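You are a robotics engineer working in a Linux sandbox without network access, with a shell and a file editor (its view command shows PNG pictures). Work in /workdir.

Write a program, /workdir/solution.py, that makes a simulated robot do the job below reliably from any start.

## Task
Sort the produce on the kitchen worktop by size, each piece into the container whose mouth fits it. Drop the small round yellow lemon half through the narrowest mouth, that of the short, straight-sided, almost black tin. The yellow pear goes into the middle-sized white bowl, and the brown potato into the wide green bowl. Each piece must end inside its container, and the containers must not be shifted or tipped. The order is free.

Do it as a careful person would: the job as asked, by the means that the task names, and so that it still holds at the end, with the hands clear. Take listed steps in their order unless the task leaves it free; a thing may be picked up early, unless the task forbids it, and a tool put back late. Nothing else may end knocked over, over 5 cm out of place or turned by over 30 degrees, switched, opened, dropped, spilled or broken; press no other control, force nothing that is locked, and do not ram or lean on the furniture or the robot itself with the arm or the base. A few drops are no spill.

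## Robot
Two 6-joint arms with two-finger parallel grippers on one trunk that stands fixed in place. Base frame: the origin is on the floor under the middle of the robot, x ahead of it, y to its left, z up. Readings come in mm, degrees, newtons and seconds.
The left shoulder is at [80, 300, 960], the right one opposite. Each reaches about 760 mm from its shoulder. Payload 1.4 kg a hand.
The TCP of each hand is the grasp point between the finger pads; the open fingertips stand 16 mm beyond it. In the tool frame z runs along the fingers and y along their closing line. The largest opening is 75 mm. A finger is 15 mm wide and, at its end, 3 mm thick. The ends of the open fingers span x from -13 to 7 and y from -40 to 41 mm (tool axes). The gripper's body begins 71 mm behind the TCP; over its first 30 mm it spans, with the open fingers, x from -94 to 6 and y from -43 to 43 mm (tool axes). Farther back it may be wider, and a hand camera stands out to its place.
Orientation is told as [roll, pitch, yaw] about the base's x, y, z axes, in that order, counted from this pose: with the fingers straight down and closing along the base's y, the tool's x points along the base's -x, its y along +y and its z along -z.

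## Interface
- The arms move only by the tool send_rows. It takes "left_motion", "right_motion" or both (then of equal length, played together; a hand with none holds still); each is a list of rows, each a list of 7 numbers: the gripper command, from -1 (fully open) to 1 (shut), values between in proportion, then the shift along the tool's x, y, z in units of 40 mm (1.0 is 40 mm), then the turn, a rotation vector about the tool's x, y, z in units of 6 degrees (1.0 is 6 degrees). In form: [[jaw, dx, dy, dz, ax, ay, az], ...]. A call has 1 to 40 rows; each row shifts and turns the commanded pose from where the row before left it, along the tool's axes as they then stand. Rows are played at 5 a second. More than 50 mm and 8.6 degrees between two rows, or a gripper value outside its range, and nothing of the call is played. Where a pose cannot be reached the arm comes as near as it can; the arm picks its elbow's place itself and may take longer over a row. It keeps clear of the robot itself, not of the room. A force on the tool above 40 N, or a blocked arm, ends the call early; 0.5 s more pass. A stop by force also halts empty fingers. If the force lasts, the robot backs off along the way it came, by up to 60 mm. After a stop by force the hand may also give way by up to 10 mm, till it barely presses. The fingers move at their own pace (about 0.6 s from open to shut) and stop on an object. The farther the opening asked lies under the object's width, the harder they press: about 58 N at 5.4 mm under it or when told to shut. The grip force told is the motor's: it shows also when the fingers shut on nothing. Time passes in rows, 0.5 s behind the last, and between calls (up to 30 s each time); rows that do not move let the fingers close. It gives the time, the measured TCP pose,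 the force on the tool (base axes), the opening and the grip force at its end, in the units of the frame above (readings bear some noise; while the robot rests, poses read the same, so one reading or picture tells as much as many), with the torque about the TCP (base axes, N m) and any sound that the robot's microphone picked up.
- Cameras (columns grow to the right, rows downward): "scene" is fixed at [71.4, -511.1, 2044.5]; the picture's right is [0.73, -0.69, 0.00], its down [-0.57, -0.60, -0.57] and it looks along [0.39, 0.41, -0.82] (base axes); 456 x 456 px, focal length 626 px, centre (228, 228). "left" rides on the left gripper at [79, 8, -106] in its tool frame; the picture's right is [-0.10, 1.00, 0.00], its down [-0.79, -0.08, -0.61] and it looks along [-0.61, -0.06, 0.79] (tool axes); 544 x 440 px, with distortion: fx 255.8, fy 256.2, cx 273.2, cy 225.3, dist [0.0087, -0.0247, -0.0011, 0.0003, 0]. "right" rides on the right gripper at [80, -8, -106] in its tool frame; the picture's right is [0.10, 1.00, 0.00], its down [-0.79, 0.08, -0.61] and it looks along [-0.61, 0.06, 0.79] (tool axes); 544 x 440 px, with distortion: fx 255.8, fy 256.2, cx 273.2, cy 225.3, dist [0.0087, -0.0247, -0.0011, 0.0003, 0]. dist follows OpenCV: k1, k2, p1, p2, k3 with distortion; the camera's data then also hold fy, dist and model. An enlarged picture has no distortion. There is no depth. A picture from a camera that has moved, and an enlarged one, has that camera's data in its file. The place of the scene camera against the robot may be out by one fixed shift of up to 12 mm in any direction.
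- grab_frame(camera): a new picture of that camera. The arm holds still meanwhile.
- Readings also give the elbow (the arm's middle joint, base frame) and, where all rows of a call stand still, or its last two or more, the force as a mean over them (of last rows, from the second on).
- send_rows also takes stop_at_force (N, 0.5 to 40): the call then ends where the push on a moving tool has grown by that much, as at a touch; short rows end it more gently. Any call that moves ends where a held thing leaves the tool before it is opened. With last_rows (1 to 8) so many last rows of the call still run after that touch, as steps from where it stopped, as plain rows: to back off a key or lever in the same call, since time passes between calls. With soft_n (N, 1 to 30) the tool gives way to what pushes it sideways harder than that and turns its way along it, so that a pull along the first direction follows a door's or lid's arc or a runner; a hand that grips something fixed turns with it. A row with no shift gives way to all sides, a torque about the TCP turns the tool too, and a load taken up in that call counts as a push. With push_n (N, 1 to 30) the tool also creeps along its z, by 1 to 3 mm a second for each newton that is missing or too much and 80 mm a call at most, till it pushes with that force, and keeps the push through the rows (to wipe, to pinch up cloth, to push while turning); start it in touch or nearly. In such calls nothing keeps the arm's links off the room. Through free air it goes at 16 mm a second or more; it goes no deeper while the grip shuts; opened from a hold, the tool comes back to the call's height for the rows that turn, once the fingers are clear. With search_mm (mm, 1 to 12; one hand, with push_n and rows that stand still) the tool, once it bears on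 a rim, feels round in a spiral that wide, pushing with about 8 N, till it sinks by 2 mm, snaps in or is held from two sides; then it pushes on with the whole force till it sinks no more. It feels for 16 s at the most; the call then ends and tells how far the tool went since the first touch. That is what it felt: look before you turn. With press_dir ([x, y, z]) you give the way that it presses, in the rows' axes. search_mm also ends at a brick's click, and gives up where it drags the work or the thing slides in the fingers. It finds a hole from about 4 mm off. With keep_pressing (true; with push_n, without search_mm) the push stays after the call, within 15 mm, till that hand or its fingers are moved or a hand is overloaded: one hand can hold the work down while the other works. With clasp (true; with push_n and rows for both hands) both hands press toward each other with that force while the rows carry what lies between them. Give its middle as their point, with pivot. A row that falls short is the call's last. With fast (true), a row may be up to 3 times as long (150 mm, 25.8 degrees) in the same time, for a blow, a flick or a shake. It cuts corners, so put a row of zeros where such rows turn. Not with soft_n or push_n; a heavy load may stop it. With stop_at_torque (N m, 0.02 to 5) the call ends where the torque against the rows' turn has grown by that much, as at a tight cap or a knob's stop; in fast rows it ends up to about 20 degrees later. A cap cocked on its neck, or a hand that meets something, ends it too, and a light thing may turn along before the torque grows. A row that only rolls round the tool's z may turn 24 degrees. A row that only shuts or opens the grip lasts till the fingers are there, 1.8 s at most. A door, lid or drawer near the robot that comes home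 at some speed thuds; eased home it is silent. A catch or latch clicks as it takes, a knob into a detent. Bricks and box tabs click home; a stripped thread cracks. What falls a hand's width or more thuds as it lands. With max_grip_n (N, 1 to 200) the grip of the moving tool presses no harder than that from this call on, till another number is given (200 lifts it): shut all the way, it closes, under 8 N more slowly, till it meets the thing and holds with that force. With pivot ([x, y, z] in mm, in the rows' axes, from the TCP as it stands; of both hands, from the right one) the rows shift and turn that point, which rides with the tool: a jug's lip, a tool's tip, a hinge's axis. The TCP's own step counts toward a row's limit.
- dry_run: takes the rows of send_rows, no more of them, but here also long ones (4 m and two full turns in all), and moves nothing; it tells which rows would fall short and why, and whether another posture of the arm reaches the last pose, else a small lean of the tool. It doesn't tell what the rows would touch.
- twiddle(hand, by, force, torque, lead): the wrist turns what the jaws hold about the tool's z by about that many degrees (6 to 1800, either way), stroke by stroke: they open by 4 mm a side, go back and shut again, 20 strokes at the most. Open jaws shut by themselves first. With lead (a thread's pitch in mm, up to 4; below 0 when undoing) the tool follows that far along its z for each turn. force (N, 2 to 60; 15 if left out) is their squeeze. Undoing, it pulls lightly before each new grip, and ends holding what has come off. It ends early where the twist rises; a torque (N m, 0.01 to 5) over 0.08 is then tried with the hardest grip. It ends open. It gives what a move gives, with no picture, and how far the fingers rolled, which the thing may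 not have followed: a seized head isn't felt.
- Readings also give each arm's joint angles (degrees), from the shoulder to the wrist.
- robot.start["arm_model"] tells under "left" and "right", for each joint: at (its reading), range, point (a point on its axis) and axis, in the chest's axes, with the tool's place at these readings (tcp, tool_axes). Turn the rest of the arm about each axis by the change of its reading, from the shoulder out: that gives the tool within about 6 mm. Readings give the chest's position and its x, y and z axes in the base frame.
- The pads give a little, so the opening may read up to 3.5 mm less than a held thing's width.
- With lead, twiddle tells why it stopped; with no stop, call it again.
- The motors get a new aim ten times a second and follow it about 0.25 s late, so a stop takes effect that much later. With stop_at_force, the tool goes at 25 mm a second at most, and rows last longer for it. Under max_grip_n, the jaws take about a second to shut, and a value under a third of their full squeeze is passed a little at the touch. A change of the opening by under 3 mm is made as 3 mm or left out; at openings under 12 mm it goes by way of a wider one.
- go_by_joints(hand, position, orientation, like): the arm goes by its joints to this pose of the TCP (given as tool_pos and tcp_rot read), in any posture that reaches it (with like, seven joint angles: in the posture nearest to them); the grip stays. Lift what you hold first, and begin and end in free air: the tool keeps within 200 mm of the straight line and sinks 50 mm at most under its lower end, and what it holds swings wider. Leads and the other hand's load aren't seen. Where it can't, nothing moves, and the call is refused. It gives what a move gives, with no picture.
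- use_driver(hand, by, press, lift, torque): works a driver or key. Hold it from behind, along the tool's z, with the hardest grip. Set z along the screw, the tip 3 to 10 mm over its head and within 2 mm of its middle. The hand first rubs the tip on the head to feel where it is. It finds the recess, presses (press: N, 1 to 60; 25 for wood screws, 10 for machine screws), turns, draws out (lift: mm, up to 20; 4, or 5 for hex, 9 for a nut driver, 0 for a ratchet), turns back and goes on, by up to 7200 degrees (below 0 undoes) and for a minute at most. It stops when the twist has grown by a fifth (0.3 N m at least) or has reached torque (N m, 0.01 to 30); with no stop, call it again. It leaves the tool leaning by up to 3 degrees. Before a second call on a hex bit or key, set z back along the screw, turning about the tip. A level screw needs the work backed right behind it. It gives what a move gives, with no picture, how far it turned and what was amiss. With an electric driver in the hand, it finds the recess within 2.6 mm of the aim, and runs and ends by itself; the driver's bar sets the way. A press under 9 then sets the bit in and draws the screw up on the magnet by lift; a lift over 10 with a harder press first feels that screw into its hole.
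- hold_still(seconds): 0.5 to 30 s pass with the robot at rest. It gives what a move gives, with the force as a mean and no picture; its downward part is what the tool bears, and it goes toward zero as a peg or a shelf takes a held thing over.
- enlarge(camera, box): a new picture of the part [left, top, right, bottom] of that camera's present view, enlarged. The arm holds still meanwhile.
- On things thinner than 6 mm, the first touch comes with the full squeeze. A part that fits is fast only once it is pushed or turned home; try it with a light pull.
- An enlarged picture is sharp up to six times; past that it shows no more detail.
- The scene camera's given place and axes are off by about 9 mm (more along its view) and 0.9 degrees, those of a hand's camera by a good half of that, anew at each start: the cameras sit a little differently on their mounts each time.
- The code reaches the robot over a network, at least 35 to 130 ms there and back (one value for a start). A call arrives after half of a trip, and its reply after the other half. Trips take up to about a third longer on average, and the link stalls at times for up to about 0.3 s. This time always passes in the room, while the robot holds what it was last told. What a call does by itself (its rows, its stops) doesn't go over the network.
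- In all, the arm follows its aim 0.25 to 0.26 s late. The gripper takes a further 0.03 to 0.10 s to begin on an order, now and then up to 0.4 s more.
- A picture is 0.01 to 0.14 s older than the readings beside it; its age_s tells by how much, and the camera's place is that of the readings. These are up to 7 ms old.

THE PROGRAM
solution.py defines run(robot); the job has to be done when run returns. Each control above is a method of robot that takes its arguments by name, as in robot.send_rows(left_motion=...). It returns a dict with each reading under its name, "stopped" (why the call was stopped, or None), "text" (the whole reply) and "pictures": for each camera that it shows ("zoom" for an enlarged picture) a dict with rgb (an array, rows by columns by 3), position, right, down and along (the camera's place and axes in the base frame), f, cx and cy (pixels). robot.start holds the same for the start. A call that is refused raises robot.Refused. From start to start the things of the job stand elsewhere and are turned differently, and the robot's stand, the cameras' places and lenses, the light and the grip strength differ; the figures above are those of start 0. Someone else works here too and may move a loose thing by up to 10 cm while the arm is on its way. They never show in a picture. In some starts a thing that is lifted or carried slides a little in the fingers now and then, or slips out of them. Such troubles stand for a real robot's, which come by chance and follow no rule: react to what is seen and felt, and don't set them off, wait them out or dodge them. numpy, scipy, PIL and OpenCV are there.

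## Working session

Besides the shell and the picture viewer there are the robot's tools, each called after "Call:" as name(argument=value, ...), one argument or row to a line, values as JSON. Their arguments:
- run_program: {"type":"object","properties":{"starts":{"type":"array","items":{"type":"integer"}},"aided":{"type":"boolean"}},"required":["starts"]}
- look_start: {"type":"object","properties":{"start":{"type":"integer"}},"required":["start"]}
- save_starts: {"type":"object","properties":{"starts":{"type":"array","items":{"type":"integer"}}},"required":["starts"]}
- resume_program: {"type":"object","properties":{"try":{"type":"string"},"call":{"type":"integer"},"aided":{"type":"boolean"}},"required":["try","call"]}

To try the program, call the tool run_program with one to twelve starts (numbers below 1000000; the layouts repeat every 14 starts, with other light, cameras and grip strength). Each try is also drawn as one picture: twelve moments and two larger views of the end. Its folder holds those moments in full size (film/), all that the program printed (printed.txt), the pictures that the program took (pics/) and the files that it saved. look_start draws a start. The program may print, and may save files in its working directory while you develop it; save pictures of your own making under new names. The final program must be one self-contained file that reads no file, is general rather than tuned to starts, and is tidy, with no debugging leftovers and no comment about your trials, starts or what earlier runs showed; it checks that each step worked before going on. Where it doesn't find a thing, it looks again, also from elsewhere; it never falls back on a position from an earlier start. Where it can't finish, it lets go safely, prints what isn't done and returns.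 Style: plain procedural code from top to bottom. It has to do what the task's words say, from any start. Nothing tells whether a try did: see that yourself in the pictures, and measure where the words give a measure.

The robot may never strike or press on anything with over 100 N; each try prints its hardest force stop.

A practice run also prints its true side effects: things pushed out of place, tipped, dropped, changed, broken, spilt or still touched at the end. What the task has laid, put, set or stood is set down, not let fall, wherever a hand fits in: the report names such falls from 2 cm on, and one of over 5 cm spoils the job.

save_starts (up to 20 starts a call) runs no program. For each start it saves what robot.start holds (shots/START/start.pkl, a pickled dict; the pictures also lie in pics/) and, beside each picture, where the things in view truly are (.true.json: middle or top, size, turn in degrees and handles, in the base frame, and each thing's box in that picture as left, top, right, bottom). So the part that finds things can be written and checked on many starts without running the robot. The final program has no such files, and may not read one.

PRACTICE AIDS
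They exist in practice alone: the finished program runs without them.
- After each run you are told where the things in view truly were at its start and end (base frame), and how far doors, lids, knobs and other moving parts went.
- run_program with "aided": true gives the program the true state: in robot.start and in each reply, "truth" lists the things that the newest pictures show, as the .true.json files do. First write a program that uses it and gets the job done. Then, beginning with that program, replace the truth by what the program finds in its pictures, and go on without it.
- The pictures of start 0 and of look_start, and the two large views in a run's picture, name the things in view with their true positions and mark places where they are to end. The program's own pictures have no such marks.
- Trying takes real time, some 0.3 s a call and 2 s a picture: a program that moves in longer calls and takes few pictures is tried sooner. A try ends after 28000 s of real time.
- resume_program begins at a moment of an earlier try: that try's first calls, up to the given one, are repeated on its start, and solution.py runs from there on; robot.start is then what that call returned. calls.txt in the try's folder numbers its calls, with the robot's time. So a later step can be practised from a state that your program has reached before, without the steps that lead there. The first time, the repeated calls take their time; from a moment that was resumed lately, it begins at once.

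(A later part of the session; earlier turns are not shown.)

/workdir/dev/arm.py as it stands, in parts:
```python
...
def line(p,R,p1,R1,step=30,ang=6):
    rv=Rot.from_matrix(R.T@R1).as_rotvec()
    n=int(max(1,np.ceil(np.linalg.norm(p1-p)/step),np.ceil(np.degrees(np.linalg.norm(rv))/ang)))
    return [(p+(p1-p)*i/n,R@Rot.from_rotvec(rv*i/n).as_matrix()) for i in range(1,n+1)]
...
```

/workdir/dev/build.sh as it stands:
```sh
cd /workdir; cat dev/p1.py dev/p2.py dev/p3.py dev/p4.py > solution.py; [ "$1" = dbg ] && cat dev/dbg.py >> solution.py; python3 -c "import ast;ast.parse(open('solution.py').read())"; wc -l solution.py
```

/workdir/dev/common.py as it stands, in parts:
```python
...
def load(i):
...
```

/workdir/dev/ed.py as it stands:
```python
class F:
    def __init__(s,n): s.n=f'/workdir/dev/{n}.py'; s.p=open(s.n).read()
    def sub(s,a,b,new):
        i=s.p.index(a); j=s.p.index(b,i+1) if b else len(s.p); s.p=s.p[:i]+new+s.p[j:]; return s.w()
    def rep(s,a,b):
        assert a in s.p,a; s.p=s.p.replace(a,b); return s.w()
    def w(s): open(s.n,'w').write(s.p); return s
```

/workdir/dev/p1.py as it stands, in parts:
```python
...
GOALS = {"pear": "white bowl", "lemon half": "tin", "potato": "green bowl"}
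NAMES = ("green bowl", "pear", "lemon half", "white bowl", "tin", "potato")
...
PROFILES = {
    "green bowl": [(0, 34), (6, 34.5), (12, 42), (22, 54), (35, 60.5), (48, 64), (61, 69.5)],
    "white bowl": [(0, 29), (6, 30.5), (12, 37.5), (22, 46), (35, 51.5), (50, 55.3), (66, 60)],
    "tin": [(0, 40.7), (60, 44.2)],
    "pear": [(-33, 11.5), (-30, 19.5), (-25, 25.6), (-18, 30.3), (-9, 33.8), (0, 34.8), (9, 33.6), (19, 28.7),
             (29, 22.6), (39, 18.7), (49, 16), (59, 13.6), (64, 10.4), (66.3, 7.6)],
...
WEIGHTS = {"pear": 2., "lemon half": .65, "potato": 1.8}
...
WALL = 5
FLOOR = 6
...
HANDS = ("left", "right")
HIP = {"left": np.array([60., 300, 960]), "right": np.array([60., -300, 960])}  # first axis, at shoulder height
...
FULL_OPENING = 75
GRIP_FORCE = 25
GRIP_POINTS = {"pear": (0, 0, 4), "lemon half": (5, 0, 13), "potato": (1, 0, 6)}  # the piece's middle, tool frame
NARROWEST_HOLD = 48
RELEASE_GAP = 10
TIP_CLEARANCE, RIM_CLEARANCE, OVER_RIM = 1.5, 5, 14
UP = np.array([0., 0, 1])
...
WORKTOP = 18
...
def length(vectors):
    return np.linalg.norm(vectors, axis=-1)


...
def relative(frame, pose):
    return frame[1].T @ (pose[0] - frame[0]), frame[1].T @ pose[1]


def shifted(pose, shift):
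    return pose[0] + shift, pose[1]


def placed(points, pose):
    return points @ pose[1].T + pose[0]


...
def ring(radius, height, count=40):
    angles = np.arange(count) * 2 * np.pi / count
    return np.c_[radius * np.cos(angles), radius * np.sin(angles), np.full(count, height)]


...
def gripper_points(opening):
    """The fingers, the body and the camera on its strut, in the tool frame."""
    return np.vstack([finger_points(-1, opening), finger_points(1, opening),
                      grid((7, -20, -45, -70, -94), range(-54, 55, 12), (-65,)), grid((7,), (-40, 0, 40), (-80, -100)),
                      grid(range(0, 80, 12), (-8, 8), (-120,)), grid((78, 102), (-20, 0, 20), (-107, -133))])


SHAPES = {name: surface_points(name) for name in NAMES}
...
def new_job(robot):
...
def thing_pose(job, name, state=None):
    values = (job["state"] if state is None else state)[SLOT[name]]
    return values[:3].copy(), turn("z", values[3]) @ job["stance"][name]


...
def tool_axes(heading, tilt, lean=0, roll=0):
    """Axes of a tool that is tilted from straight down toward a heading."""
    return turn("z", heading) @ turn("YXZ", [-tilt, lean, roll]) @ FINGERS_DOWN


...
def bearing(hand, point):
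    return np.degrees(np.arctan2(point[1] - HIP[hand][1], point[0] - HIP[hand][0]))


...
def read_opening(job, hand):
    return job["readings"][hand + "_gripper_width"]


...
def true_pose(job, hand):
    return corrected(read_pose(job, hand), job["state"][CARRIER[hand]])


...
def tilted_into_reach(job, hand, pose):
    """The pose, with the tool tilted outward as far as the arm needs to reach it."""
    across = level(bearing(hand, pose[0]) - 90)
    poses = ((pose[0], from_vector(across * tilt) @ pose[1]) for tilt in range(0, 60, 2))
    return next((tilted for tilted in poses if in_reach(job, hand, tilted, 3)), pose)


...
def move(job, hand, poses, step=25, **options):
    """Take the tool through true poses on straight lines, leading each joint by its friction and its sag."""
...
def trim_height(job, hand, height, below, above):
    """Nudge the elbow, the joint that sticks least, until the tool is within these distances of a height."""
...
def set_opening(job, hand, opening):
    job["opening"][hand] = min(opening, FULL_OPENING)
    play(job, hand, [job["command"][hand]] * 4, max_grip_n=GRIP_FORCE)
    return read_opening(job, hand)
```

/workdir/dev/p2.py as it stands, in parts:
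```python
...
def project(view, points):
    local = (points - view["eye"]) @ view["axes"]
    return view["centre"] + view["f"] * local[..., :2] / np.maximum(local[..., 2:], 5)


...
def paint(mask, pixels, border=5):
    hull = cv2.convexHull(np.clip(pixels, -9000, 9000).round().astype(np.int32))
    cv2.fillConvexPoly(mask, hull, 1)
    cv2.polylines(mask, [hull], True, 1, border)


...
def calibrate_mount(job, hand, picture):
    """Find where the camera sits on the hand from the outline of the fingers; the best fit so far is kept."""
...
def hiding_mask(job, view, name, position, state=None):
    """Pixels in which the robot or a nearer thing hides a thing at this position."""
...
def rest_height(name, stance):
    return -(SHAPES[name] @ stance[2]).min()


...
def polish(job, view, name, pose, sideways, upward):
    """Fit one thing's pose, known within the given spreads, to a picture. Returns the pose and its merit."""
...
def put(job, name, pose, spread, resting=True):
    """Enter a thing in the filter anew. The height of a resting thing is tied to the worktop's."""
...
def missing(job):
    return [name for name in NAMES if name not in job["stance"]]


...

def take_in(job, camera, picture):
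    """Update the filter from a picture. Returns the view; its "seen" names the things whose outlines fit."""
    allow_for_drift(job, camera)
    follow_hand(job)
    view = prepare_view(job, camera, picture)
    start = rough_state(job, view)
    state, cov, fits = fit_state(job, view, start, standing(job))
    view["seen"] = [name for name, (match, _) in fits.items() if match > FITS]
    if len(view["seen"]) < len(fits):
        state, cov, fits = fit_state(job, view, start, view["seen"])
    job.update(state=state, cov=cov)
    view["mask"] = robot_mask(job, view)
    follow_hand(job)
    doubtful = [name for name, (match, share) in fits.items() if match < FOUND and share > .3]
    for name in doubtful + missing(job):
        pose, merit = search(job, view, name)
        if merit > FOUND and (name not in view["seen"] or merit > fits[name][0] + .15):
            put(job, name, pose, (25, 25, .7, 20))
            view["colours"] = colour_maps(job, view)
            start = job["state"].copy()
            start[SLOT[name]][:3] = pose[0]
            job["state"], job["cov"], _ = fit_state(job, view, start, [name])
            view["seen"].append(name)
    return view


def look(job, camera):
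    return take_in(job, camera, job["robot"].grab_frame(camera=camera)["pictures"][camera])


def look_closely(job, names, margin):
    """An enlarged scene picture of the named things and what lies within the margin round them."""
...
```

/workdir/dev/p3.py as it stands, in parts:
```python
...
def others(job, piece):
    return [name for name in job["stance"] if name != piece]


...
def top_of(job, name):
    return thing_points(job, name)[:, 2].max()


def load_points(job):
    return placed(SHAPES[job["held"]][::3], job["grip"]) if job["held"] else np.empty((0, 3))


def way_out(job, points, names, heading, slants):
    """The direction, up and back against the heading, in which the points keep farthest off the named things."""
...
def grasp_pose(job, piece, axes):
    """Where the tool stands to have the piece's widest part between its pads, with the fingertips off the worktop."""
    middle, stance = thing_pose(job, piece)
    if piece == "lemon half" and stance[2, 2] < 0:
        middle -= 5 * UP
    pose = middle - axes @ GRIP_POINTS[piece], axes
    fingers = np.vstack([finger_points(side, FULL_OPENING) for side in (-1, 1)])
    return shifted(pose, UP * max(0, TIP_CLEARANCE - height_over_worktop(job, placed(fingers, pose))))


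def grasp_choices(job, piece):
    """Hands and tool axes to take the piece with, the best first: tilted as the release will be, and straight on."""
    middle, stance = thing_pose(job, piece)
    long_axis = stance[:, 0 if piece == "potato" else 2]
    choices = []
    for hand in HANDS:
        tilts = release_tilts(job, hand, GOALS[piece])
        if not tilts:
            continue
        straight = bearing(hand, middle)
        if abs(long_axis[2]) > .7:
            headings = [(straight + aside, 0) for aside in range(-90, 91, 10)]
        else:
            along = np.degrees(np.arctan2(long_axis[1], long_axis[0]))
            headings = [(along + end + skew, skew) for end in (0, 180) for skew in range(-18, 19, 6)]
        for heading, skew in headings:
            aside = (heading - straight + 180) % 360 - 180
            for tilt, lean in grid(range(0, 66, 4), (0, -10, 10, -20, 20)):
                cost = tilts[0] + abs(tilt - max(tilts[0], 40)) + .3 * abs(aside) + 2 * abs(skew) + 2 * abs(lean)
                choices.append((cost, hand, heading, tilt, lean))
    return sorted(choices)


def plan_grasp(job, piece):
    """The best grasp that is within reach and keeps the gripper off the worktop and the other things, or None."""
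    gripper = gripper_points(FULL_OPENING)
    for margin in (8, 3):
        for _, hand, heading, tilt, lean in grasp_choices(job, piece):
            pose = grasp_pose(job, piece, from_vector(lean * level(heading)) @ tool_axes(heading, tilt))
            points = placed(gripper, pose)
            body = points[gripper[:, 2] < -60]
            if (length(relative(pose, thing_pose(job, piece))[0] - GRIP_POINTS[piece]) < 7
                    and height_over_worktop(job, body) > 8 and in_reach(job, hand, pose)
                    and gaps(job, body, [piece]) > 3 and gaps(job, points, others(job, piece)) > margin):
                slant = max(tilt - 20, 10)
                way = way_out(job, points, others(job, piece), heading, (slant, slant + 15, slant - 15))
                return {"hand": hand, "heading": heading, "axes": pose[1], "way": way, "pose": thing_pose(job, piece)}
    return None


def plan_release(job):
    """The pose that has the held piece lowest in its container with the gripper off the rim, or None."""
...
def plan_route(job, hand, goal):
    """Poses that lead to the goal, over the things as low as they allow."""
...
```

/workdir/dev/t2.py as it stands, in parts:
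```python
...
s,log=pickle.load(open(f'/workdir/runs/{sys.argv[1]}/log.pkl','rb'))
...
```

Call:
run_program(
  starts=[0,7,9],
  aided=true,
)

```text
start 0: the program ran to its end; ended at 589 s after 341 calls; force stops 0; side effects: none; picture: runs/015_start0/film.png
truly, at the start (base frame, mm): pear middle [604.0, -17.0, 963.0], turned 3.0 degrees; white pudding bowl middle [725.0, -21.0, 947.0], turned 3.0 degrees; potato middle [597.0, 123.0, 940.0], turned 3.0 degrees; green cereal bowl middle [706.0, 138.0, 944.0], turned 3.0 degrees; lemon half middle [612.0, -157.0, 930.0], turned 3.0 degrees; pork pie tin middle [731.0, -151.0, 944.0], turned 3.0 degrees; desert magnet middle [447.0, 213.0, 709.0], turned -87.0 degrees; harbour magnet middle [476.0, -345.0, 699.0], turned -87.0 degrees; forest magnet middle [472.0, -266.0, 645.0], turned -87.0 degrees; vineyard magnet middle [440.0, 342.0, 636.0], turned -87.0 degrees; zoo magnet middle [476.0, -344.0, 623.0], turned -87.0 degrees; castle magnet middle [481.0, -433.0, 655.0], turned -87.0 degrees; highlands magnet middle [485.0, -511.0, 708.0], turned -87.0 degrees; small glass board middle [618.0, 484.0, 911.0], turned 3.0 degrees; safari magnet middle [450.0, 151.0, 614.0], turned -87.0 degrees; glacier magnet middle [457.0, 27.0, 739.0], turned -87.0 degrees
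truly, at the end (base frame, mm): pear middle [604.0, -17.0, 963.0], turned 3.0 degrees; white pudding bowl middle [725.0, -21.0, 947.0], turned 3.0 degrees; potato middle [597.0, 123.0, 940.0], turned 3.0 degrees; green cereal bowl middle [706.0, 139.0, 944.0], turned 3.0 degrees; lemon half middle [621.0, -152.0, 930.0], turned 15.0 degrees; pork pie tin middle [754.0, -152.0, 944.0], turned 3.0 degrees; large glass board middle [644.0, -5.0, 911.0], turned 3.0 degrees; glacier magnet middle [457.0, 27.0, 739.0], turned -87.0 degrees; kitchen roll middle [936.0, -30.0, 1024.0], turned 3.0 degrees; harbour magnet middle [476.0, -345.0, 699.0], turned -87.0 degrees; small glass board middle [618.0, 484.0, 911.0], turned 3.0 degrees; forest magnet middle [472.0, -266.0, 645.0], turned -87.0 degrees; grey envelope middle [928.0, -355.0, 910.0], its own corners [[912.0, -476.0, 910.0], [1016.0, -441.0, 909.0], [944.0, -233.0, 909.0], [841.0, -268.0, 910.0]], 100% lying open; bag holder middle [991.0, -147.0, 1089.0], turned 3.0 degrees; desert magnet middle [447.0, 213.0, 709.0], turned -87.0 degrees; brown envelope middle [941.0, -362.0, 910.0], its own corners [[908.0, -480.0, 909.0], [1016.0, -459.0, 909.0], [974.0, -244.0, 910.0], [866.0, -264.0, 909.0]], 100% lying open
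inside [] calls 341

start 7: the program ran to its end; ended at 572 s after 328 calls; force stops 0; side effects: none; picture: runs/015_start7/film.png
truly, at the start (base frame, mm): pear middle [422.0, -463.0, 965.0], turned -47.0 degrees; white pudding bowl middle [496.0, -558.0, 948.0], turned -47.0 degrees; potato middle [525.0, -368.0, 941.0], turned -47.0 degrees; green cereal bowl middle [607.0, -442.0, 946.0], turned -47.0 degrees; lemon half middle [319.0, -558.0, 931.0], turned -47.0 degrees; pork pie tin middle [400.0, -646.0, 945.0], turned -47.0 degrees; harbour magnet middle [88.0, -573.0, 700.0], turned -137.0 degrees; large glass board middle [456.0, -486.0, 913.0], turned -47.0 degrees; forest magnet middle [146.0, -520.0, 646.0], turned -137.0 degrees; highlands magnet middle [-34.0, -686.0, 709.0], turned -137.0 degrees; castle magnet middle [23.0, -633.0, 656.0], turned -137.0 degrees; zoo magnet middle [88.0, -573.0, 624.0], turned -137.0 degrees; glacier magnet middle [363.0, -321.0, 740.0], turned -137.0 degrees; lakes magnet middle [-94.0, -741.0, 740.0], turned -137.0 degrees; fjord magnet middle [146.0, -520.0, 570.0], turned -137.0 degrees; islands magnet middle [-37.0, -688.0, 634.0], turned -137.0 degrees
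truly, at the end (base frame, mm): pear middle [422.0, -463.0, 965.0], turned -47.0 degrees; white pudding bowl middle [496.0, -558.0, 948.0], turned -47.0 degrees; potato middle [525.0, -368.0, 941.0], turned -47.0 degrees; green cereal bowl middle [607.0, -443.0, 946.0], turned -47.0 degrees; lemon half middle [317.0, -553.0, 931.0], turned -34.0 degrees; pork pie tin middle [400.0, -646.0, 945.0], turned -47.0 degrees; large glass board middle [457.0, -486.0, 913.0], turned -47.0 degrees; glacier magnet middle [363.0, -321.0, 740.0], turned -137.0 degrees; harbour magnet middle [88.0, -573.0, 700.0], turned -137.0 degrees; kitchen roll middle [624.0, -727.0, 1025.0], turned -47.0 degrees; forest magnet middle [146.0, -520.0, 646.0], turned -137.0 degrees; grey envelope middle [368.0, -928.0, 911.0], its own corners [[264.0, -993.0, 911.0], [358.0, -1050.0, 911.0], [473.0, -863.0, 911.0], [379.0, -805.0, 911.0]], 100% lying open; brown envelope middle [371.0, -942.0, 911.0], its own corners [[258.0, -992.0, 911.0], [343.0, -1062.0, 911.0], [483.0, -892.0, 911.0], [398.0, -822.0, 910.0]], 100% lying open; bag holder middle [568.0, -843.0, 1090.0], turned -47.0 degrees; white jug middle [729.0, -590.0, 1015.0], turned 33.0 degrees; reef magnet middle [369.0, -315.0, 645.0], turned -137.0 degrees
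inside [] calls 328

start 9: the program ran to its end; ended at 580 s after 328 calls; force stops 0; side effects: none; picture: runs/015_start9/film.png
truly, at the start (base frame, mm): pear middle [449.0, -448.0, 963.0], turned -47.0 degrees; white pudding bowl middle [523.0, -542.0, 947.0], turned -47.0 degrees; potato middle [551.0, -352.0, 940.0], turned -47.0 degrees; green cereal bowl middle [633.0, -426.0, 944.0], turned -47.0 degrees; lemon half middle [346.0, -543.0, 930.0], turned -47.0 degrees; pork pie tin middle [428.0, -631.0, 944.0], turned -47.0 degrees; harbour magnet middle [116.0, -560.0, 699.0], turned -137.0 degrees; forest magnet middle [173.0, -506.0, 645.0], turned -137.0 degrees; large glass board middle [483.0, -470.0, 911.0], turned -47.0 degrees; castle magnet middle [51.0, -620.0, 655.0], turned -137.0 degrees; zoo magnet middle [116.0, -560.0, 623.0], turned -137.0 degrees; fjord magnet middle [173.0, -506.0, 569.0], turned -137.0 degrees; moors magnet middle [53.0, -619.0, 579.0], turned -137.0 degrees; dunes magnet middle [114.0, -561.0, 546.0], turned -137.0 degrees; grey envelope middle [398.0, -913.0, 910.0], its own corners [[294.0, -979.0, 910.0], [388.0, -1035.0, 909.0], [502.0, -847.0, 909.0], [408.0, -790.0, 909.0]], 100% lying open
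truly, at the end (base frame, mm): pear middle [449.0, -448.0, 963.0], turned -47.0 degrees; white pudding bowl middle [523.0, -542.0, 947.0], turned -47.0 degrees; potato middle [551.0, -352.0, 940.0], turned -47.0 degrees; green cereal bowl middle [634.0, -426.0, 944.0], turned -47.0 degrees; lemon half middle [369.0, -561.0, 930.0], turned -52.0 degrees; pork pie tin middle [428.0, -631.0, 944.0], turned -47.0 degrees; large glass board middle [483.0, -470.0, 911.0], turned -47.0 degrees; grey envelope middle [398.0, -913.0, 910.0], its own corners [[294.0, -979.0, 910.0], [388.0, -1035.0, 909.0], [502.0, -847.0, 909.0], [408.0, -790.0, 909.0]], 100% lying open; brown envelope middle [400.0, -927.0, 909.0], its own corners [[288.0, -978.0, 909.0], [374.0, -1047.0, 909.0], [512.0, -876.0, 910.0], [427.0, -807.0, 909.0]], 100% lying open; white envelope middle [403.0, -941.0, 909.0], its own corners [[285.0, -976.0, 909.0], [359.0, -1056.0, 909.0], [521.0, -907.0, 909.0], [446.0, -826.0, 909.0]], 100% lying open; kitchen roll middle [722.0, -685.0, 1024.0], turned -47.0 degrees; bag holder middle [667.0, -801.0, 1089.0], turned -47.0 degrees
inside [] calls 328
```

```bash
cd /workdir && cat > dev/a7.py <<'E'
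import glob,numpy as np,sys,cv2
R=[]
for k,f in enumerate(sorted(glob.glob('/workdir/runs/015*/out.txt'))):
    R+=[[k]+[float(x) for x in l.split()[1:]] for l in open(f) if l.startswith('RESULT')]
R=np.array(R); print(len(R))
im=np.full((720,1350,3),255,np.uint8)
for k,t,_,_,F,x,z,w0,w1,w2,ok in R:
    c=0 if t<33 else 1 if t<45 else 2; r=int(F>10)
    p=(int(c*450+270+x*17),int(r*360+270-z*28))
    cv2.putText(im,'%.1f'%w0,p,0,.42,[(0,0,255),(0,140,255),(0,130,0)][int(ok)],1+(ok<2))
for c in range(3):
    for r in range(2): cv2.line(im,(c*450+285,r*360+10),(c*450+285,r*360+350),(200,200,200)); cv2.line(im,(c*450+10,r*360+266),(c*450+440,r*360+266),(200,200,200)); cv2.putText(im,'tilt %d F %d'%([25,40,50][c],[8,14][r]),(c*450+5,r*360+20),0,.6,(0,0,0))
cv2.imwrite('/workdir/dev/v.png',im)
for k in range(3): print(k,np.sort(R[(R[:,0]==k)&(R[:,3]==-3),6]))
print(R[R[:,-1]<2].tolist())
E
python3 dev/a7.py
```

```text
108
0 [-1.4 -1.2 -1.2 -1.1 -0.7 -0.7 -0.7 -0.6 -0.2 -0.1  0.2  0.4  0.4]
1 [-0.8 -0.8 -0.7 -0.7 -0.6 -0.5 -0.5 -0.4 -0.3  0.4  1.1]
2 [-1.4 -1.1 -0.8 -0.7 -0.5 -0.5 -0.1  0.4  0.4  0.7  0.7  0.9]
[[0.0, 40.0, -12.0, 4.0, 14.0, -11.0, 4.3, 27.3, 12.7, 12.7, 0.0], [0.0, 40.0, -9.0, 1.0, 8.0, -9.1, 0.8, 40.3, 25.2, 25.2, 0.0], [0.0, 50.0, -9.0, 1.0, 8.0, -8.9, 0.8, 51.9, 27.2, 27.2, 0.0], [0.0, 50.0, 6.0, 4.0, 14.0, 6.2, 0.8, 58.1, 38.9, 38.9, 0.0], [0.0, 44.0, 0.0, 4.0, 8.0, -0.0, 2.1, 60.7, 60.7, 48.0, 1.0], [0.0, 29.0, -9.0, -3.0, 8.0, -10.4, -0.2, 53.6, 36.7, 36.7, 0.0], [0.0, 40.0, -6.0, -3.0, 14.0, -4.6, -1.2, 56.2, 36.9, 36.9, 0.0], [0.0, 50.0, -9.0, 4.0, 14.0, -8.5, 5.5, 41.0, 22.9, 22.9, 0.0], [0.0, 41.0, -12.0, -3.0, 14.0, -9.8, -1.4, 52.1, 27.7, 27.7, 0.0], [0.0, 50.0, -9.0, -3.0, 8.0, -8.2, -1.2, 58.9, 58.9, 47.8, 1.0], [0.0, 40.0, -6.0, 1.0, 8.0, -6.4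, 0.4, 59.1, 54.9, 54.9, 0.0], [0.0, 30.0, -9.0, 4.0, 14.0, -9.6, 1.5, 48.1, 17.0, 17.0, 0.0], [0.0, 39.0, 3.0, 4.0, 14.0, 2.3, 1.3, 57.7, 30.3, 30.3, 0.0], [0.0, 50.0, -6.0, 1.0, 8.0, -5.3, 1.3, 58.5, 58.5, 41.6, 1.0], [0.0, 32.0, -3.0, -3.0, 8.0, -1.9, 0.2, 61.6, 61.6, 48.8, 1.0], [1.0, 40.0, -12.0, 4.0, 8.0, -12.4, 2.0, 52.5, 35.7, 35.7, 0.0], [1.0, 25.0, -6.0, -3.0, 8.0, -4.6, 1.1, 61.6, 45.1, 45.1, 0.0], [2.0, 40.0, 0.0, 4.0, 14.0, -0.2, 3.7, 58.0, 41.2, 41.2, 0.0], [2.0, 50.0, -3.0, 1.0, 14.0, -3.9, 0.2, 59.2, 29.8, 29.8, 0.0], [2.0, 40.0, -9.0, 1.0, 8.0, -8.9, 0.6, 58.0, 53.6, 38.8, 1.0], [2.0, 40.0, -9.0, 1.0, 8.0, -8.0, 0.7, 59.2, 42.8, 42.8, 0.0], [2.0, 25.0, 3.0, -3.0, 8.0, 4.6, 0.7, 59.2, 59.5, 42.8, 1.0], [2.0, 25.0, 6.0, -3.0, 8.0, 6.3, 0.7, 58.9, 58.9, 43.7, 1.0], [2.0, 26.0, -3.0, 4.0, 14.0, 2.0, 5.3, 58.0, 58.0, 31.9, 1.0], [2.0, 25.0, -3.0, 1.0, 14.0, -2.6, 1.1, 60.8, 44.0, 44.0, 0.0], [2.0, 25.0, 0.0, 1.0, 14.0, 0.8, 1.2, 59.2, 39.7, 39.7, 0.0], [2.0, 25.0, 0.0, -3.0, 14.0, 0.0, 0.4, 59.2, 59.2, 42.8, 1.0], [2.0, 51.0, 6.0, -3.0, 14.0, 8.5, -0.5, 57.4, 57.4, 37.8, 1.0], [2.0, 40.0, 0.0, -3.0, 14.0, 1.7, -0.1, 59.8, 31.9, 31.9, 0.0], [2.0, 50.0, -6.0, 4.0, 8.0, -5.9, 3.4, 54.6, 35.6, 35.6, 0.0], [2.0, 50.0, -6.0, 1.0, 14.0, -5.1, 0.6, 58.6, 36.0, 36.0, 0.0]]
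```

View /workdir/dev/v.png

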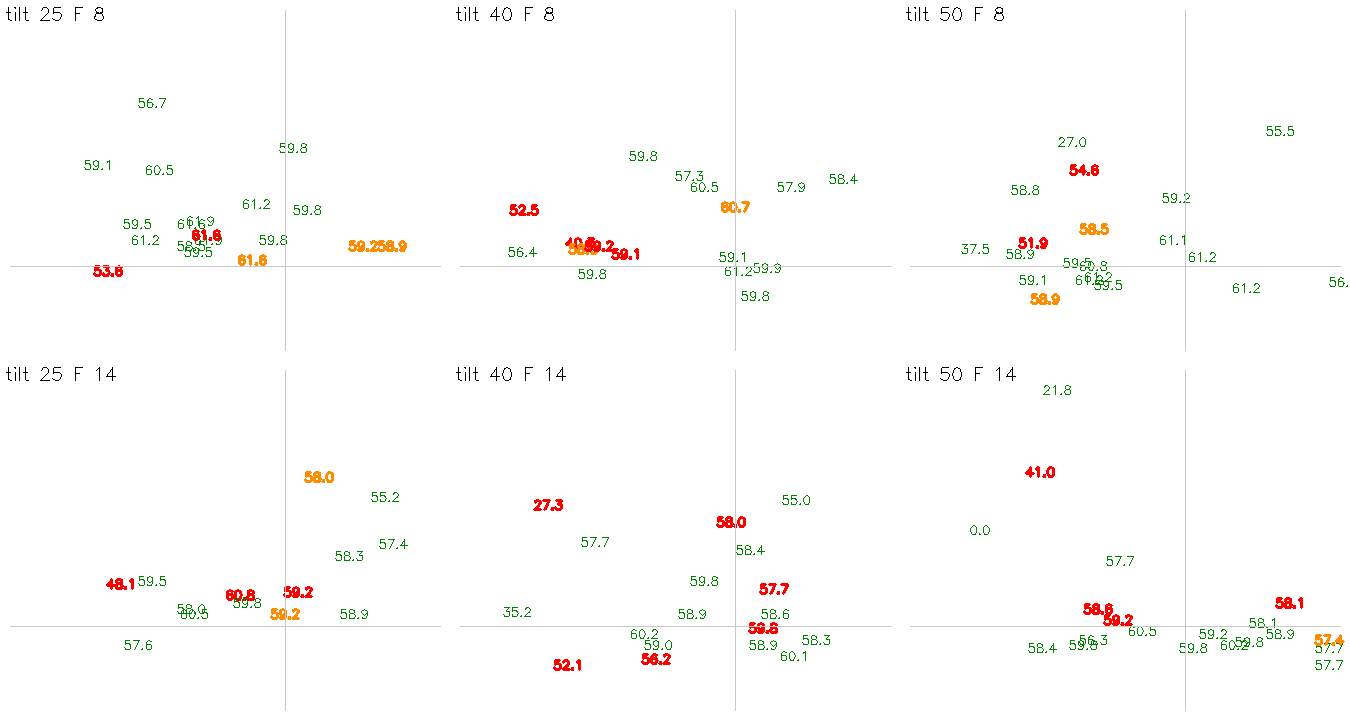

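```bash
cd /workdir/dev
python3 - <<'E'
from ed import F
p=F('p1')
p.rep('GRIP_FORCE = 25','GRIP_FORCE = 18').rep('"lemon half": (5, 0, 13)','"lemon half": (5, 0, 12)').rep('TIP_CLEARANCE, RIM_CLEARANCE, OVER_RIM = 1.5, 5, 14','RIM_CLEARANCE, OVER_RIM = 5, 14')
p=F('p2')
p.rep('''def take_in(job''','''def pose_inside(job, piece):
    return thing_pose(job, GOALS[piece])[0] + UP * (FLOOR + rest_height(piece, np.eye(3))), np.eye(3)


def colour_inside(job, view, piece):
    """How much of the piece's colour shows in its container's mouth, where it would be seen if it lay in there."""
    container = GOALS[piece]
    if container not in view["seen"]:
        return 0
    foot = thing_pose(job, container)[0]
    height, radius = PROFILES[container][-1]
    mouth, body = np.zeros((2,) + view["mask"].shape, np.uint8)
    paint(mouth, project(view, foot + ring(radius - WALL - 1, height)), 1)
    paint(body, project(view, placed(.9 * SHAPES[piece], pose_inside(job, piece))), 1)
    region = (mouth > 0) & (body > 0) & (hiding_mask(job, view, container, foot) == 0)
    colour = view["colours"]["brown" if piece == "potato" else "shaded yellow"]
    return colour[region].mean() if region.sum() > 60 else 0


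def take_in(job''')
p.rep('''    for name in doubtful + missing(job):
''','''    for piece in missing(job):
        if piece in GOALS and colour_inside(job, view, piece) > .35:
            put(job, piece, pose_inside(job, piece), (1, 1, 1, 1), resting=False)
            job["inside"][piece] = GOALS[piece]
    for name in doubtful + missing(job):
''')
p=F('p3')
p.rep('max(0, TIP_CLEARANCE - height','max(0, -height')
p.rep('''            headings = [(along + end + skew, skew) for end in (0, 180) for skew in range(-18, 19, 6)]''','''            skews = np.linspace(-1, 1, 9) * (20 if piece == "potato" else 36)
            headings = [(along + end + skew, skew) for end in (0, 180) for skew in skews]''')
p.rep("GRIP_POINTS[piece]) < 7","GRIP_POINTS[piece]) < 8")
E
cat > p4.py <<'E'
# ---------------------------------------------------------------- getting about and finding things

def travel(job, hand, goal):
    return move(job, hand, plan_route(job, hand, tilted_into_reach(job, hand, goal)), 18 if job["held"] else 30)


def high_pose(job, hand, heading, distance=260, height=175):
    position = HIP[hand] + distance * level(heading)
    position[2] = job["state"][WORKTOP] + height
    return tilted_into_reach(job, hand, (position, tool_axes(heading, 30)))


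def park(job, hand, outward=0):
    pose = high_pose(job, hand, outward * np.sign(HIP[hand][1]))
    if length(true_pose(job, hand)[0] - pose[0]) > 40:
        travel(job, hand, pose)


def raise_hand(job, hand):
    """Rise straight up before anything else, for the hand may hang below the worktop's edge."""
    position, axes = true_pose(job, hand)
    risen = np.r_[position[:2], max(position[2], job["state"][WORKTOP] + 85)], axes
    move(job, hand, [risen, high_pose(job, hand, bearing(hand, position))], 30)
    park(job, hand)


def survey(job, names):
    """Look from one place after another until the named things are known. Returns whether they are."""
    def all_known():
        return not set(names) & set(missing(job))

    for outward in (0, 55):
        if all_known():
            return True
        for hand in HANDS:
            park(job, hand, outward)
        containers = [GOALS[name] for name in names if GOALS.get(name) in job["stance"]]
        for things, margin in ((containers, 110), (list(job["stance"]), 150)):
            if things and not all_known():
                look_closely(job, things, margin)
        if not all_known():
            look(job, "scene")
    known = [thing_pose(job, name)[0] for name in job["stance"]]
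    middle = np.mean(known, 0) if known else np.array([600., 0, 0])
    hands = sorted((hand for hand in HANDS if length((middle - HIP[hand])[:2]) < 850),
                   key=lambda hand: length(middle - HIP[hand]))
    for distance, aside in ((400, 0), (520, -15), (520, 15), (330, -45), (330, 45)):
        for hand in hands:
            if all_known():
                return True
            park(job, other_hand(hand))
            travel(job, hand, high_pose(job, hand, bearing(hand, middle) + aside, distance, 190))
            look(job, hand)
    return all_known()


# ---------------------------------------------------------------- picking up

def forget(job, piece):
    job["stance"].pop(piece, None)


def has_moved(job, piece, pose):
    shift, twist = relative(pose, thing_pose(job, piece))
    long_axis = 0 if piece == "potato" else 2
    return length(shift) > 25 or abs(twist[long_axis, long_axis]) < .99


def approach(job, piece, plan):
    """Bring the open fingers round the piece, looking again on the way. Returns whether it lies between them."""
    hand = plan["hand"]
    for distance in (60, 22, 0):
        expected = thing_pose(job, piece)[0]
        pose = tilted_into_reach(job, hand, shifted(grasp_pose(job, piece, plan["axes"]), distance * plan["way"]))
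        if not move(job, hand, [pose], 15 if distance > 50 else 7) or piece not in look(job, hand)["seen"]:
            return False
        if has_moved(job, piece, plan["pose"]) or length(thing_pose(job, piece)[0] - expected) > 5 + distance / 10:
            return False
    height = grasp_pose(job, piece, true_pose(job, hand)[1])[0][2]
    return trim_height(job, hand, height, 5, .7 if piece == "lemon half" else 4)


def holding(job):
    return read_opening(job, job["hand"]) > NARROWEST_HOLD


def check_hold(job):
    """Look where the piece now sits in the fingers. Returns whether it is still held."""
    hand, piece = job["hand"], job["held"]
    if holding(job):
        view = look(job, hand)
        pose, merit = polish(job, view, piece, thing_pose(job, piece), 6, 6)
        if merit > .25:
            job["grip"] = relative(true_pose(job, hand), pose)
    return holding(job)


def lift(job, piece, heading):
    hand = job["hand"]
    pose = true_pose(job, hand)
    position, axes = relative(pose, thing_pose(job, piece))
    job.update(held=piece, grip=(position * [1, 0, 1], axes), taken=pose)
    job["weight"][hand] = WEIGHTS[piece]
    points = placed(np.vstack([gripper_points(read_opening(job, hand)), load_points(job)]), pose)
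    way = way_out(job, points, others(job, piece), heading, (0, 15, 30, 45))
    rise = top_of(job, GOALS[piece]) + OVER_RIM - job["state"][WORKTOP]
    return move(job, hand, [tilted_into_reach(job, hand, shifted(pose, way * rise / way[2]))], 10) and check_hold(job)


def pick_up(job, piece):
    """Take the piece and lift it above its container's rim. Returns whether the hand holds it."""
    for _ in range(5):
        plan = plan_grasp(job, piece)
        if not plan:
            break
        hand = job["hand"] = plan["hand"]
        park(job, other_hand(hand))
        standoff = shifted(grasp_pose(job, piece, plan["axes"]), 130 * plan["way"])
        job["opening"][hand] = FULL_OPENING
        if not travel(job, hand, standoff) or piece not in look(job, hand)["seen"]:
            break
        if has_moved(job, piece, plan["pose"]):
            continue
        if approach(job, piece, plan) and set_opening(job, hand, 0) > NARROWEST_HOLD:
            return lift(job, piece, plan["heading"])
        set_opening(job, hand, FULL_OPENING)
        move(job, hand, [tilted_into_reach(job, hand, standoff)], 15)
        if piece not in look(job, hand)["seen"]:
            break
    forget(job, piece)
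    return False


# ---------------------------------------------------------------- putting down

def lower_into_container(job):
    """Carry the held piece over its container and lower it in. Returns whether it got there."""
    hand, container = job["hand"], GOALS[job["held"]]
    for _ in range(4):
        plan, foot = plan_release(job), thing_pose(job, container)[0]
        if not (plan and travel(job, hand, plan["over"]) and check_hold(job)):
            return False
        if length(thing_pose(job, container)[0] - foot) < 10:
            break
    plan = plan_release(job)
    if not plan:
        return False
    above = shifted(plan["down"], .7 * (plan["over"][0] - plan["down"][0]))
    return move(job, hand, [above, plan["down"]], 5) and trim_height(job, hand, plan["down"][0][2], 2.5, 3)


def set_back(job):
    """Put the held piece down where it was taken from."""
    hand = job["hand"]
    if travel(job, hand, shifted(job["taken"], 80 * UP)):
        move(job, hand, [job["taken"]], 8)


def let_go(job):
    """Open the fingers a little and draw them out, clear of the things."""
    hand, piece = job["hand"], job["held"]
    set_opening(job, hand, read_opening(job, hand) + RELEASE_GAP)
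    job["held"], job["weight"][hand] = None, 0
    forget(job, piece)
    pose = true_pose(job, hand)
    points = placed(gripper_points(read_opening(job, hand)), pose)
    way = way_out(job, points, others(job, piece), bearing(hand, pose[0]), (20, 35, 5, 50))
    move(job, hand, [tilted_into_reach(job, hand, shifted(pose, distance * way)) for distance in (30, 85)], 10)


def sort_piece(job, piece):
    """One attempt at one piece, and a look at where it has ended."""
    if not survey(job, [piece, GOALS[piece]]) or piece in job["inside"]:
        return
    arrived = pick_up(job, piece) and lower_into_container(job)
    if job["held"]:
        if holding(job) and not arrived:
            set_back(job)
        let_go(job)
    survey(job, [piece])


def run(robot):
    job = new_job(robot)
    for hand in HANDS:
        calibrate_mount(job, hand, robot.start["pictures"][hand])
    take_in(job, "scene", robot.start["pictures"]["scene"])
    for hand in HANDS:
        raise_hand(job, hand)
        calibrate_mount(job, hand, robot.grab_frame(camera=hand)["pictures"][hand])
    if job["stance"]:
        look_closely(job, list(job["stance"]), 120)
    survey(job, NAMES)
    for _ in range(8):
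        for piece in GOALS:
            sort_piece(job, piece)
    for hand in HANDS:
        park(job, hand)
    for piece, container in GOALS.items():
        if piece not in job["inside"]:
            print(f"Not done: the {piece} is not seen in the {container}.")
E
python3 - <<'E'
from ed import F
F('p1').rep('''def level(heading):''','''def other_hand(hand):
    return HANDS[1 - HANDS.index(hand)]


def level(heading):''')
F('p3').rep('job["upright"]','job["taken"][1][2]')
F('dbg').rep("('shows_inside','approach','pick_up','survey','confirm_inside')","('colour_inside','approach','pick_up','lower_into_container')").rep("print('inside',list(_J[0]['inside']),'calls',len(_LOG))","print('in',len(_J[0]['inside']))")
E
cat > summ.py <<'E'
import sys,glob,re,pickle,numpy as np
LONG={'green cereal bowl':'green','white pudding bowl':'white','lemon half':'lemon','pear':'pear','pork pie tin':'tin','potato':'potato'}
for d in sorted(glob.glob(f'/workdir/runs/{sys.argv[1]}*'),key=lambda d:(d[:17],int(d.split('start')[1]))):
    o=open(d+'/out.txt').read(); s,log=pickle.load(open(d+'/log.pkl','rb')); A={}; B={}
    for r in [s]+[e[2] for e in log]:
        for t in r.get('truth',[]):
            if t['name'] in LONG: A.setdefault(LONG[t['name']],t); B[LONG[t['name']]]=t
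    x=''
    if A:
        c=lambda t:np.array(t['centre'])
        x='shift '+' '.join('%d'%round(np.linalg.norm(c(A[n])-c(B[n]))) for n in ('white','tin','green'))+' in '+' '.join('%d/%d/%d'%(np.linalg.norm((c(B[p])-c(B[n]))[:2]),B[p]['foot_top_z'][0]-B[n]['foot_top_z'][0],B[p]['tilt']) for p,n in (('pear','white'),('lemon','tin'),('potato','green')))
    print(d[14:],'calls',len(log),'slips',o.count('left the tool'),'noappr',o.count('APPROACH False'),'nograsp',len(re.findall('GRASP.*None',o)),'norel',o.count('RELEASE None'),'stops',o.count('stopped')-o.count('left the tool'),'reach',o.count('out of reach'),x,'col',[round(float(v),2) for v in re.findall(r'COLOUR_INSIDE (\S+)',o) if float(v)>.02],'fall',re.findall(r"fall (\d+)(?:(?!RELEASE).)*?LOWER_INTO_CONTAINER True",o,re.S),'ERR' if 'Traceback' in o else '')
E
sh build.sh dbg
```

```text
1287 solution.py
```

Call:
run_program(
  starts=[0,1,6,8],
  aided=true,
)

```text
start 0: the program ran to its end; ended at 99 s after 60 calls; force stops 0; side effects: none; picture: runs/016_start0/film.png
truly, at the start (base frame, mm): pear middle [604.0, -17.0, 963.0], turned 3.0 degrees; white pudding bowl middle [725.0, -21.0, 947.0], turned 3.0 degrees; potato middle [597.0, 123.0, 940.0], turned 3.0 degrees; green cereal bowl middle [706.0, 138.0, 944.0], turned 3.0 degrees; lemon half middle [612.0, -157.0, 930.0], turned 3.0 degrees; pork pie tin middle [731.0, -151.0, 944.0], turned 3.0 degrees; desert magnet middle [447.0, 213.0, 709.0], turned -87.0 degrees; harbour magnet middle [476.0, -345.0, 699.0], turned -87.0 degrees; forest magnet middle [472.0, -266.0, 645.0], turned -87.0 degrees; vineyard magnet middle [440.0, 342.0, 636.0], turned -87.0 degrees; zoo magnet middle [476.0, -344.0, 623.0],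 turned -87.0 degrees; castle magnet middle [481.0, -433.0, 655.0], turned -87.0 degrees; highlands magnet middle [485.0, -511.0, 708.0], turned -87.0 degrees; small glass board middle [618.0, 484.0, 911.0], turned 3.0 degrees; safari magnet middle [450.0, 151.0, 614.0], turned -87.0 degrees; glacier magnet middle [457.0, 27.0, 739.0], turned -87.0 degrees
truly, at the end (base frame, mm): pear middle [723.0, -18.0, 970.0], turned 0.0 degrees; white pudding bowl middle [725.0, -21.0, 947.0], turned 3.0 degrees; potato middle [707.0, 141.0, 946.0], turned -13.0 degrees; green cereal bowl middle [707.0, 138.0, 944.0], turned 3.0 degrees; lemon half middle [729.0, -152.0, 934.0], turned 1.0 degrees; pork pie tin middle [730.0, -151.0, 944.0], turned 3.0 degrees; small glass board middle [618.0, 484.0, 911.0], turned 3.0 degrees; desert magnet middle [447.0, 213.0, 709.0], turned -87.0 degrees; harbour magnet middle [476.0, -345.0, 699.0], turned -87.0 degrees
in 3

start 1: the program ran to its end; ended at 110 s after 64 calls; force stops 0; side effects: none; picture: runs/016_start1/film.png
truly, at the start (base frame, mm): pear middle [454.0, -446.0, 974.0], turned -43.0 degrees; white pudding bowl middle [535.0, -535.0, 958.0], turned -43.0 degrees; potato middle [550.0, -344.0, 951.0], turned -43.0 degrees; green cereal bowl middle [637.0, -412.0, 956.0], turned -43.0 degrees; lemon half middle [358.0, -548.0, 941.0], turned -43.0 degrees; pork pie tin middle [446.0, -630.0, 955.0], turned -43.0 degrees; harbour magnet middle [129.0, -581.0, 710.0], turned -133.0 degrees; forest magnet middle [183.0, -523.0, 656.0], turned -133.0 degrees; large glass board middle [490.0, -466.0, 922.0], turned -43.0 degrees; highlands magnet middle [15.0, -702.0, 719.0], turned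 -133.0 degrees; castle magnet middle [69.0, -645.0, 666.0], turned -133.0 degrees; zoo magnet middle [129.0, -581.0, 634.0], turned -133.0 degrees; glacier magnet middle [384.0, -309.0, 750.0], turned -133.0 degrees; fjord magnet middle [183.0, -523.0, 580.0], turned -133.0 degrees; islands magnet middle [13.0, -704.0, 644.0], turned -133.0 degrees; moors magnet middle [70.0, -644.0, 590.0], turned -133.0 degrees
truly, at the end (base frame, mm): pear middle [529.0, -531.0, 980.0], turned -48.0 degrees; white pudding bowl middle [534.0, -535.0, 958.0], turned -43.0 degrees; potato middle [640.0, -411.0, 957.0], turned -9.0 degrees; green cereal bowl middle [637.0, -412.0, 956.0], turned -43.0 degrees; lemon half middle [444.0, -631.0, 945.0], turned -44.0 degrees; pork pie tin middle [446.0, -630.0, 955.0], turned -43.0 degrees; large glass board middle [490.0, -466.0, 922.0], turned -43.0 degrees; glacier magnet middle [384.0, -309.0, 750.0], turned -133.0 degrees; desert magnet middle [511.0, -174.0, 720.0], turned -133.0 degrees
in 3

start 6: the program ran to its end; ended at 96 s after 63 calls; force stops 0; side effects: none; picture: runs/016_start6/film.png
truly, at the start (base frame, mm): pear middle [627.0, -9.0, 959.0], turned 0.0 degrees; white pudding bowl middle [747.0, -19.0, 943.0], turned 0.0 degrees; potato middle [626.0, 131.0, 936.0], turned 0.0 degrees; green cereal bowl middle [736.0, 141.0, 941.0], turned 0.0 degrees; lemon half middle [628.0, -149.0, 926.0], turned 0.0 degrees; pork pie tin middle [748.0, -149.0, 940.0], turned 0.0 degrees; harbour magnet middle [484.0, -330.0, 695.0], turned -90.0 degrees; desert magnet middle [481.0, 228.0, 705.0], turned -90.0 degrees; forest magnet middle [483.0, -251.0, 641.0], turned -90.0 degrees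; castle magnet middle [484.0, -419.0, 651.0], turned -90.0 degrees; highlands magnet middle [484.0, -497.0, 704.0], turned -90.0 degrees; zoo magnet middle [484.0, -330.0, 619.0], turned -90.0 degrees; vineyard magnet middle [481.0, 357.0, 632.0], turned -90.0 degrees; glacier magnet middle [482.0, 42.0, 735.0], turned -90.0 degrees; safari magnet middle [482.0, 166.0, 610.0], turned -90.0 degrees; lakes magnet middle [485.0, -578.0, 735.0], turned -90.0 degrees
truly, at the end (base frame, mm): pear middle [728.0, -28.0, 964.0], turned -12.0 degrees; white pudding bowl middle [746.0, -18.0, 943.0], turned 0.0 degrees; potato middle [738.0, 137.0, 942.0], turned -8.0 degrees; green cereal bowl middle [738.0, 141.0, 941.0], turned 3.0 degrees; lemon half middle [748.0, -150.0, 930.0], turned -5.0 degrees; pork pie tin middle [746.0, -149.0, 940.0], turned 0.0 degrees; desert magnet middle [481.0, 228.0, 705.0], turned -90.0 degrees; harbour magnet middle [484.0, -330.0, 695.0], turned -90.0 degrees; small glass board middle [665.0, 491.0, 907.0], turned 0.0 degrees
in 3

start 8: the program ran to its end; ended at 95 s after 66 calls; force stops 0; side effects: none; picture: runs/016_start8/film.png
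truly, at the start (base frame, mm): pear middle [630.0, -52.0, 963.0], turned -7.0 degrees; white pudding bowl middle [748.0, -76.0, 947.0], turned -7.0 degrees; potato middle [647.0, 87.0, 940.0], turned -7.0 degrees; green cereal bowl middle [757.0, 84.0, 944.0], turned -7.0 degrees; lemon half middle [614.0, -191.0, 930.0], turned -7.0 degrees; pork pie tin middle [733.0, -205.0, 944.0], turned -7.0 degrees; harbour magnet middle [450.0, -353.0, 699.0], turned -97.0 degrees; desert magnet middle [514.0, 201.0, 709.0], turned -97.0 degrees; forest magnet middle [459.0, -275.0, 645.0], turned -97.0 degrees; castle magnet middle [439.0, -441.0, 655.0], turned -97.0 degrees; zoo magnet middle [450.0, -353.0, 623.0], turned -97.0 degrees; highlands magnet middle [430.0, -519.0, 707.0], turned -97.0 degrees; vineyard magnet middle [529.0, 329.0, 636.0], turned -97.0 degrees; fjord magnet middle [459.0, -275.0, 569.0], turned -97.0 degrees; lakes magnet middle [421.0, -600.0, 739.0], turned -97.0 degrees; islands magnet middle [430.0, -522.0, 633.0], turned -97.0 degrees
truly, at the end (base frame, mm): pear middle [730.0, -75.0, 969.0], turned -12.0 degrees; white pudding bowl middle [748.0, -76.0, 947.0], turned -7.0 degrees; potato middle [765.0, 84.0, 948.0], turned -18.0 degrees; green cereal bowl middle [758.0, 83.0, 944.0], turned -7.0 degrees; lemon half middle [734.0, -205.0, 934.0], turned -11.0 degrees; pork pie tin middle [731.0, -206.0, 944.0], turned -7.0 degrees; harbour magnet middle [450.0, -353.0, 699.0], turned -97.0 degrees; desert magnet middle [514.0, 201.0, 709.0], turned -97.0 degrees
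in 3
```

```bash
cd /workdir && python3 dev/summ.py 016
```

```text
016_start0 calls 60 slips 0 noappr 0 nograsp 0 norel 0 stops 0 reach 0 shift 0 1 1 in 3/1/11 1/4/0 3/6/0 col [0.5, 0.93, 0.94] fall ['34', '44', '16'] 
016_start1 calls 64 slips 0 noappr 0 nograsp 0 norel 0 stops 0 reach 0 shift 1 0 0 in 6/6/0 2/4/0 3/6/0 col [0.74, 1.0, 0.95] fall ['16', '50', '10'] 
016_start6 calls 63 slips 0 noappr 0 nograsp 1 norel 0 stops 0 reach 2 shift 1 2 2 in 20/-14/36 2/4/0 4/6/0 col [1.0, 0.98, 0.62] fall ['46', '22', '50'] 
016_start8 calls 66 slips 0 noappr 0 nograsp 0 norel 0 stops 0 reach 0 shift 0 2 1 in 18/-9/28 3/4/0 7/2/6 col [0.59, 0.94, 0.91] fall ['38', '46', '32'] 
```

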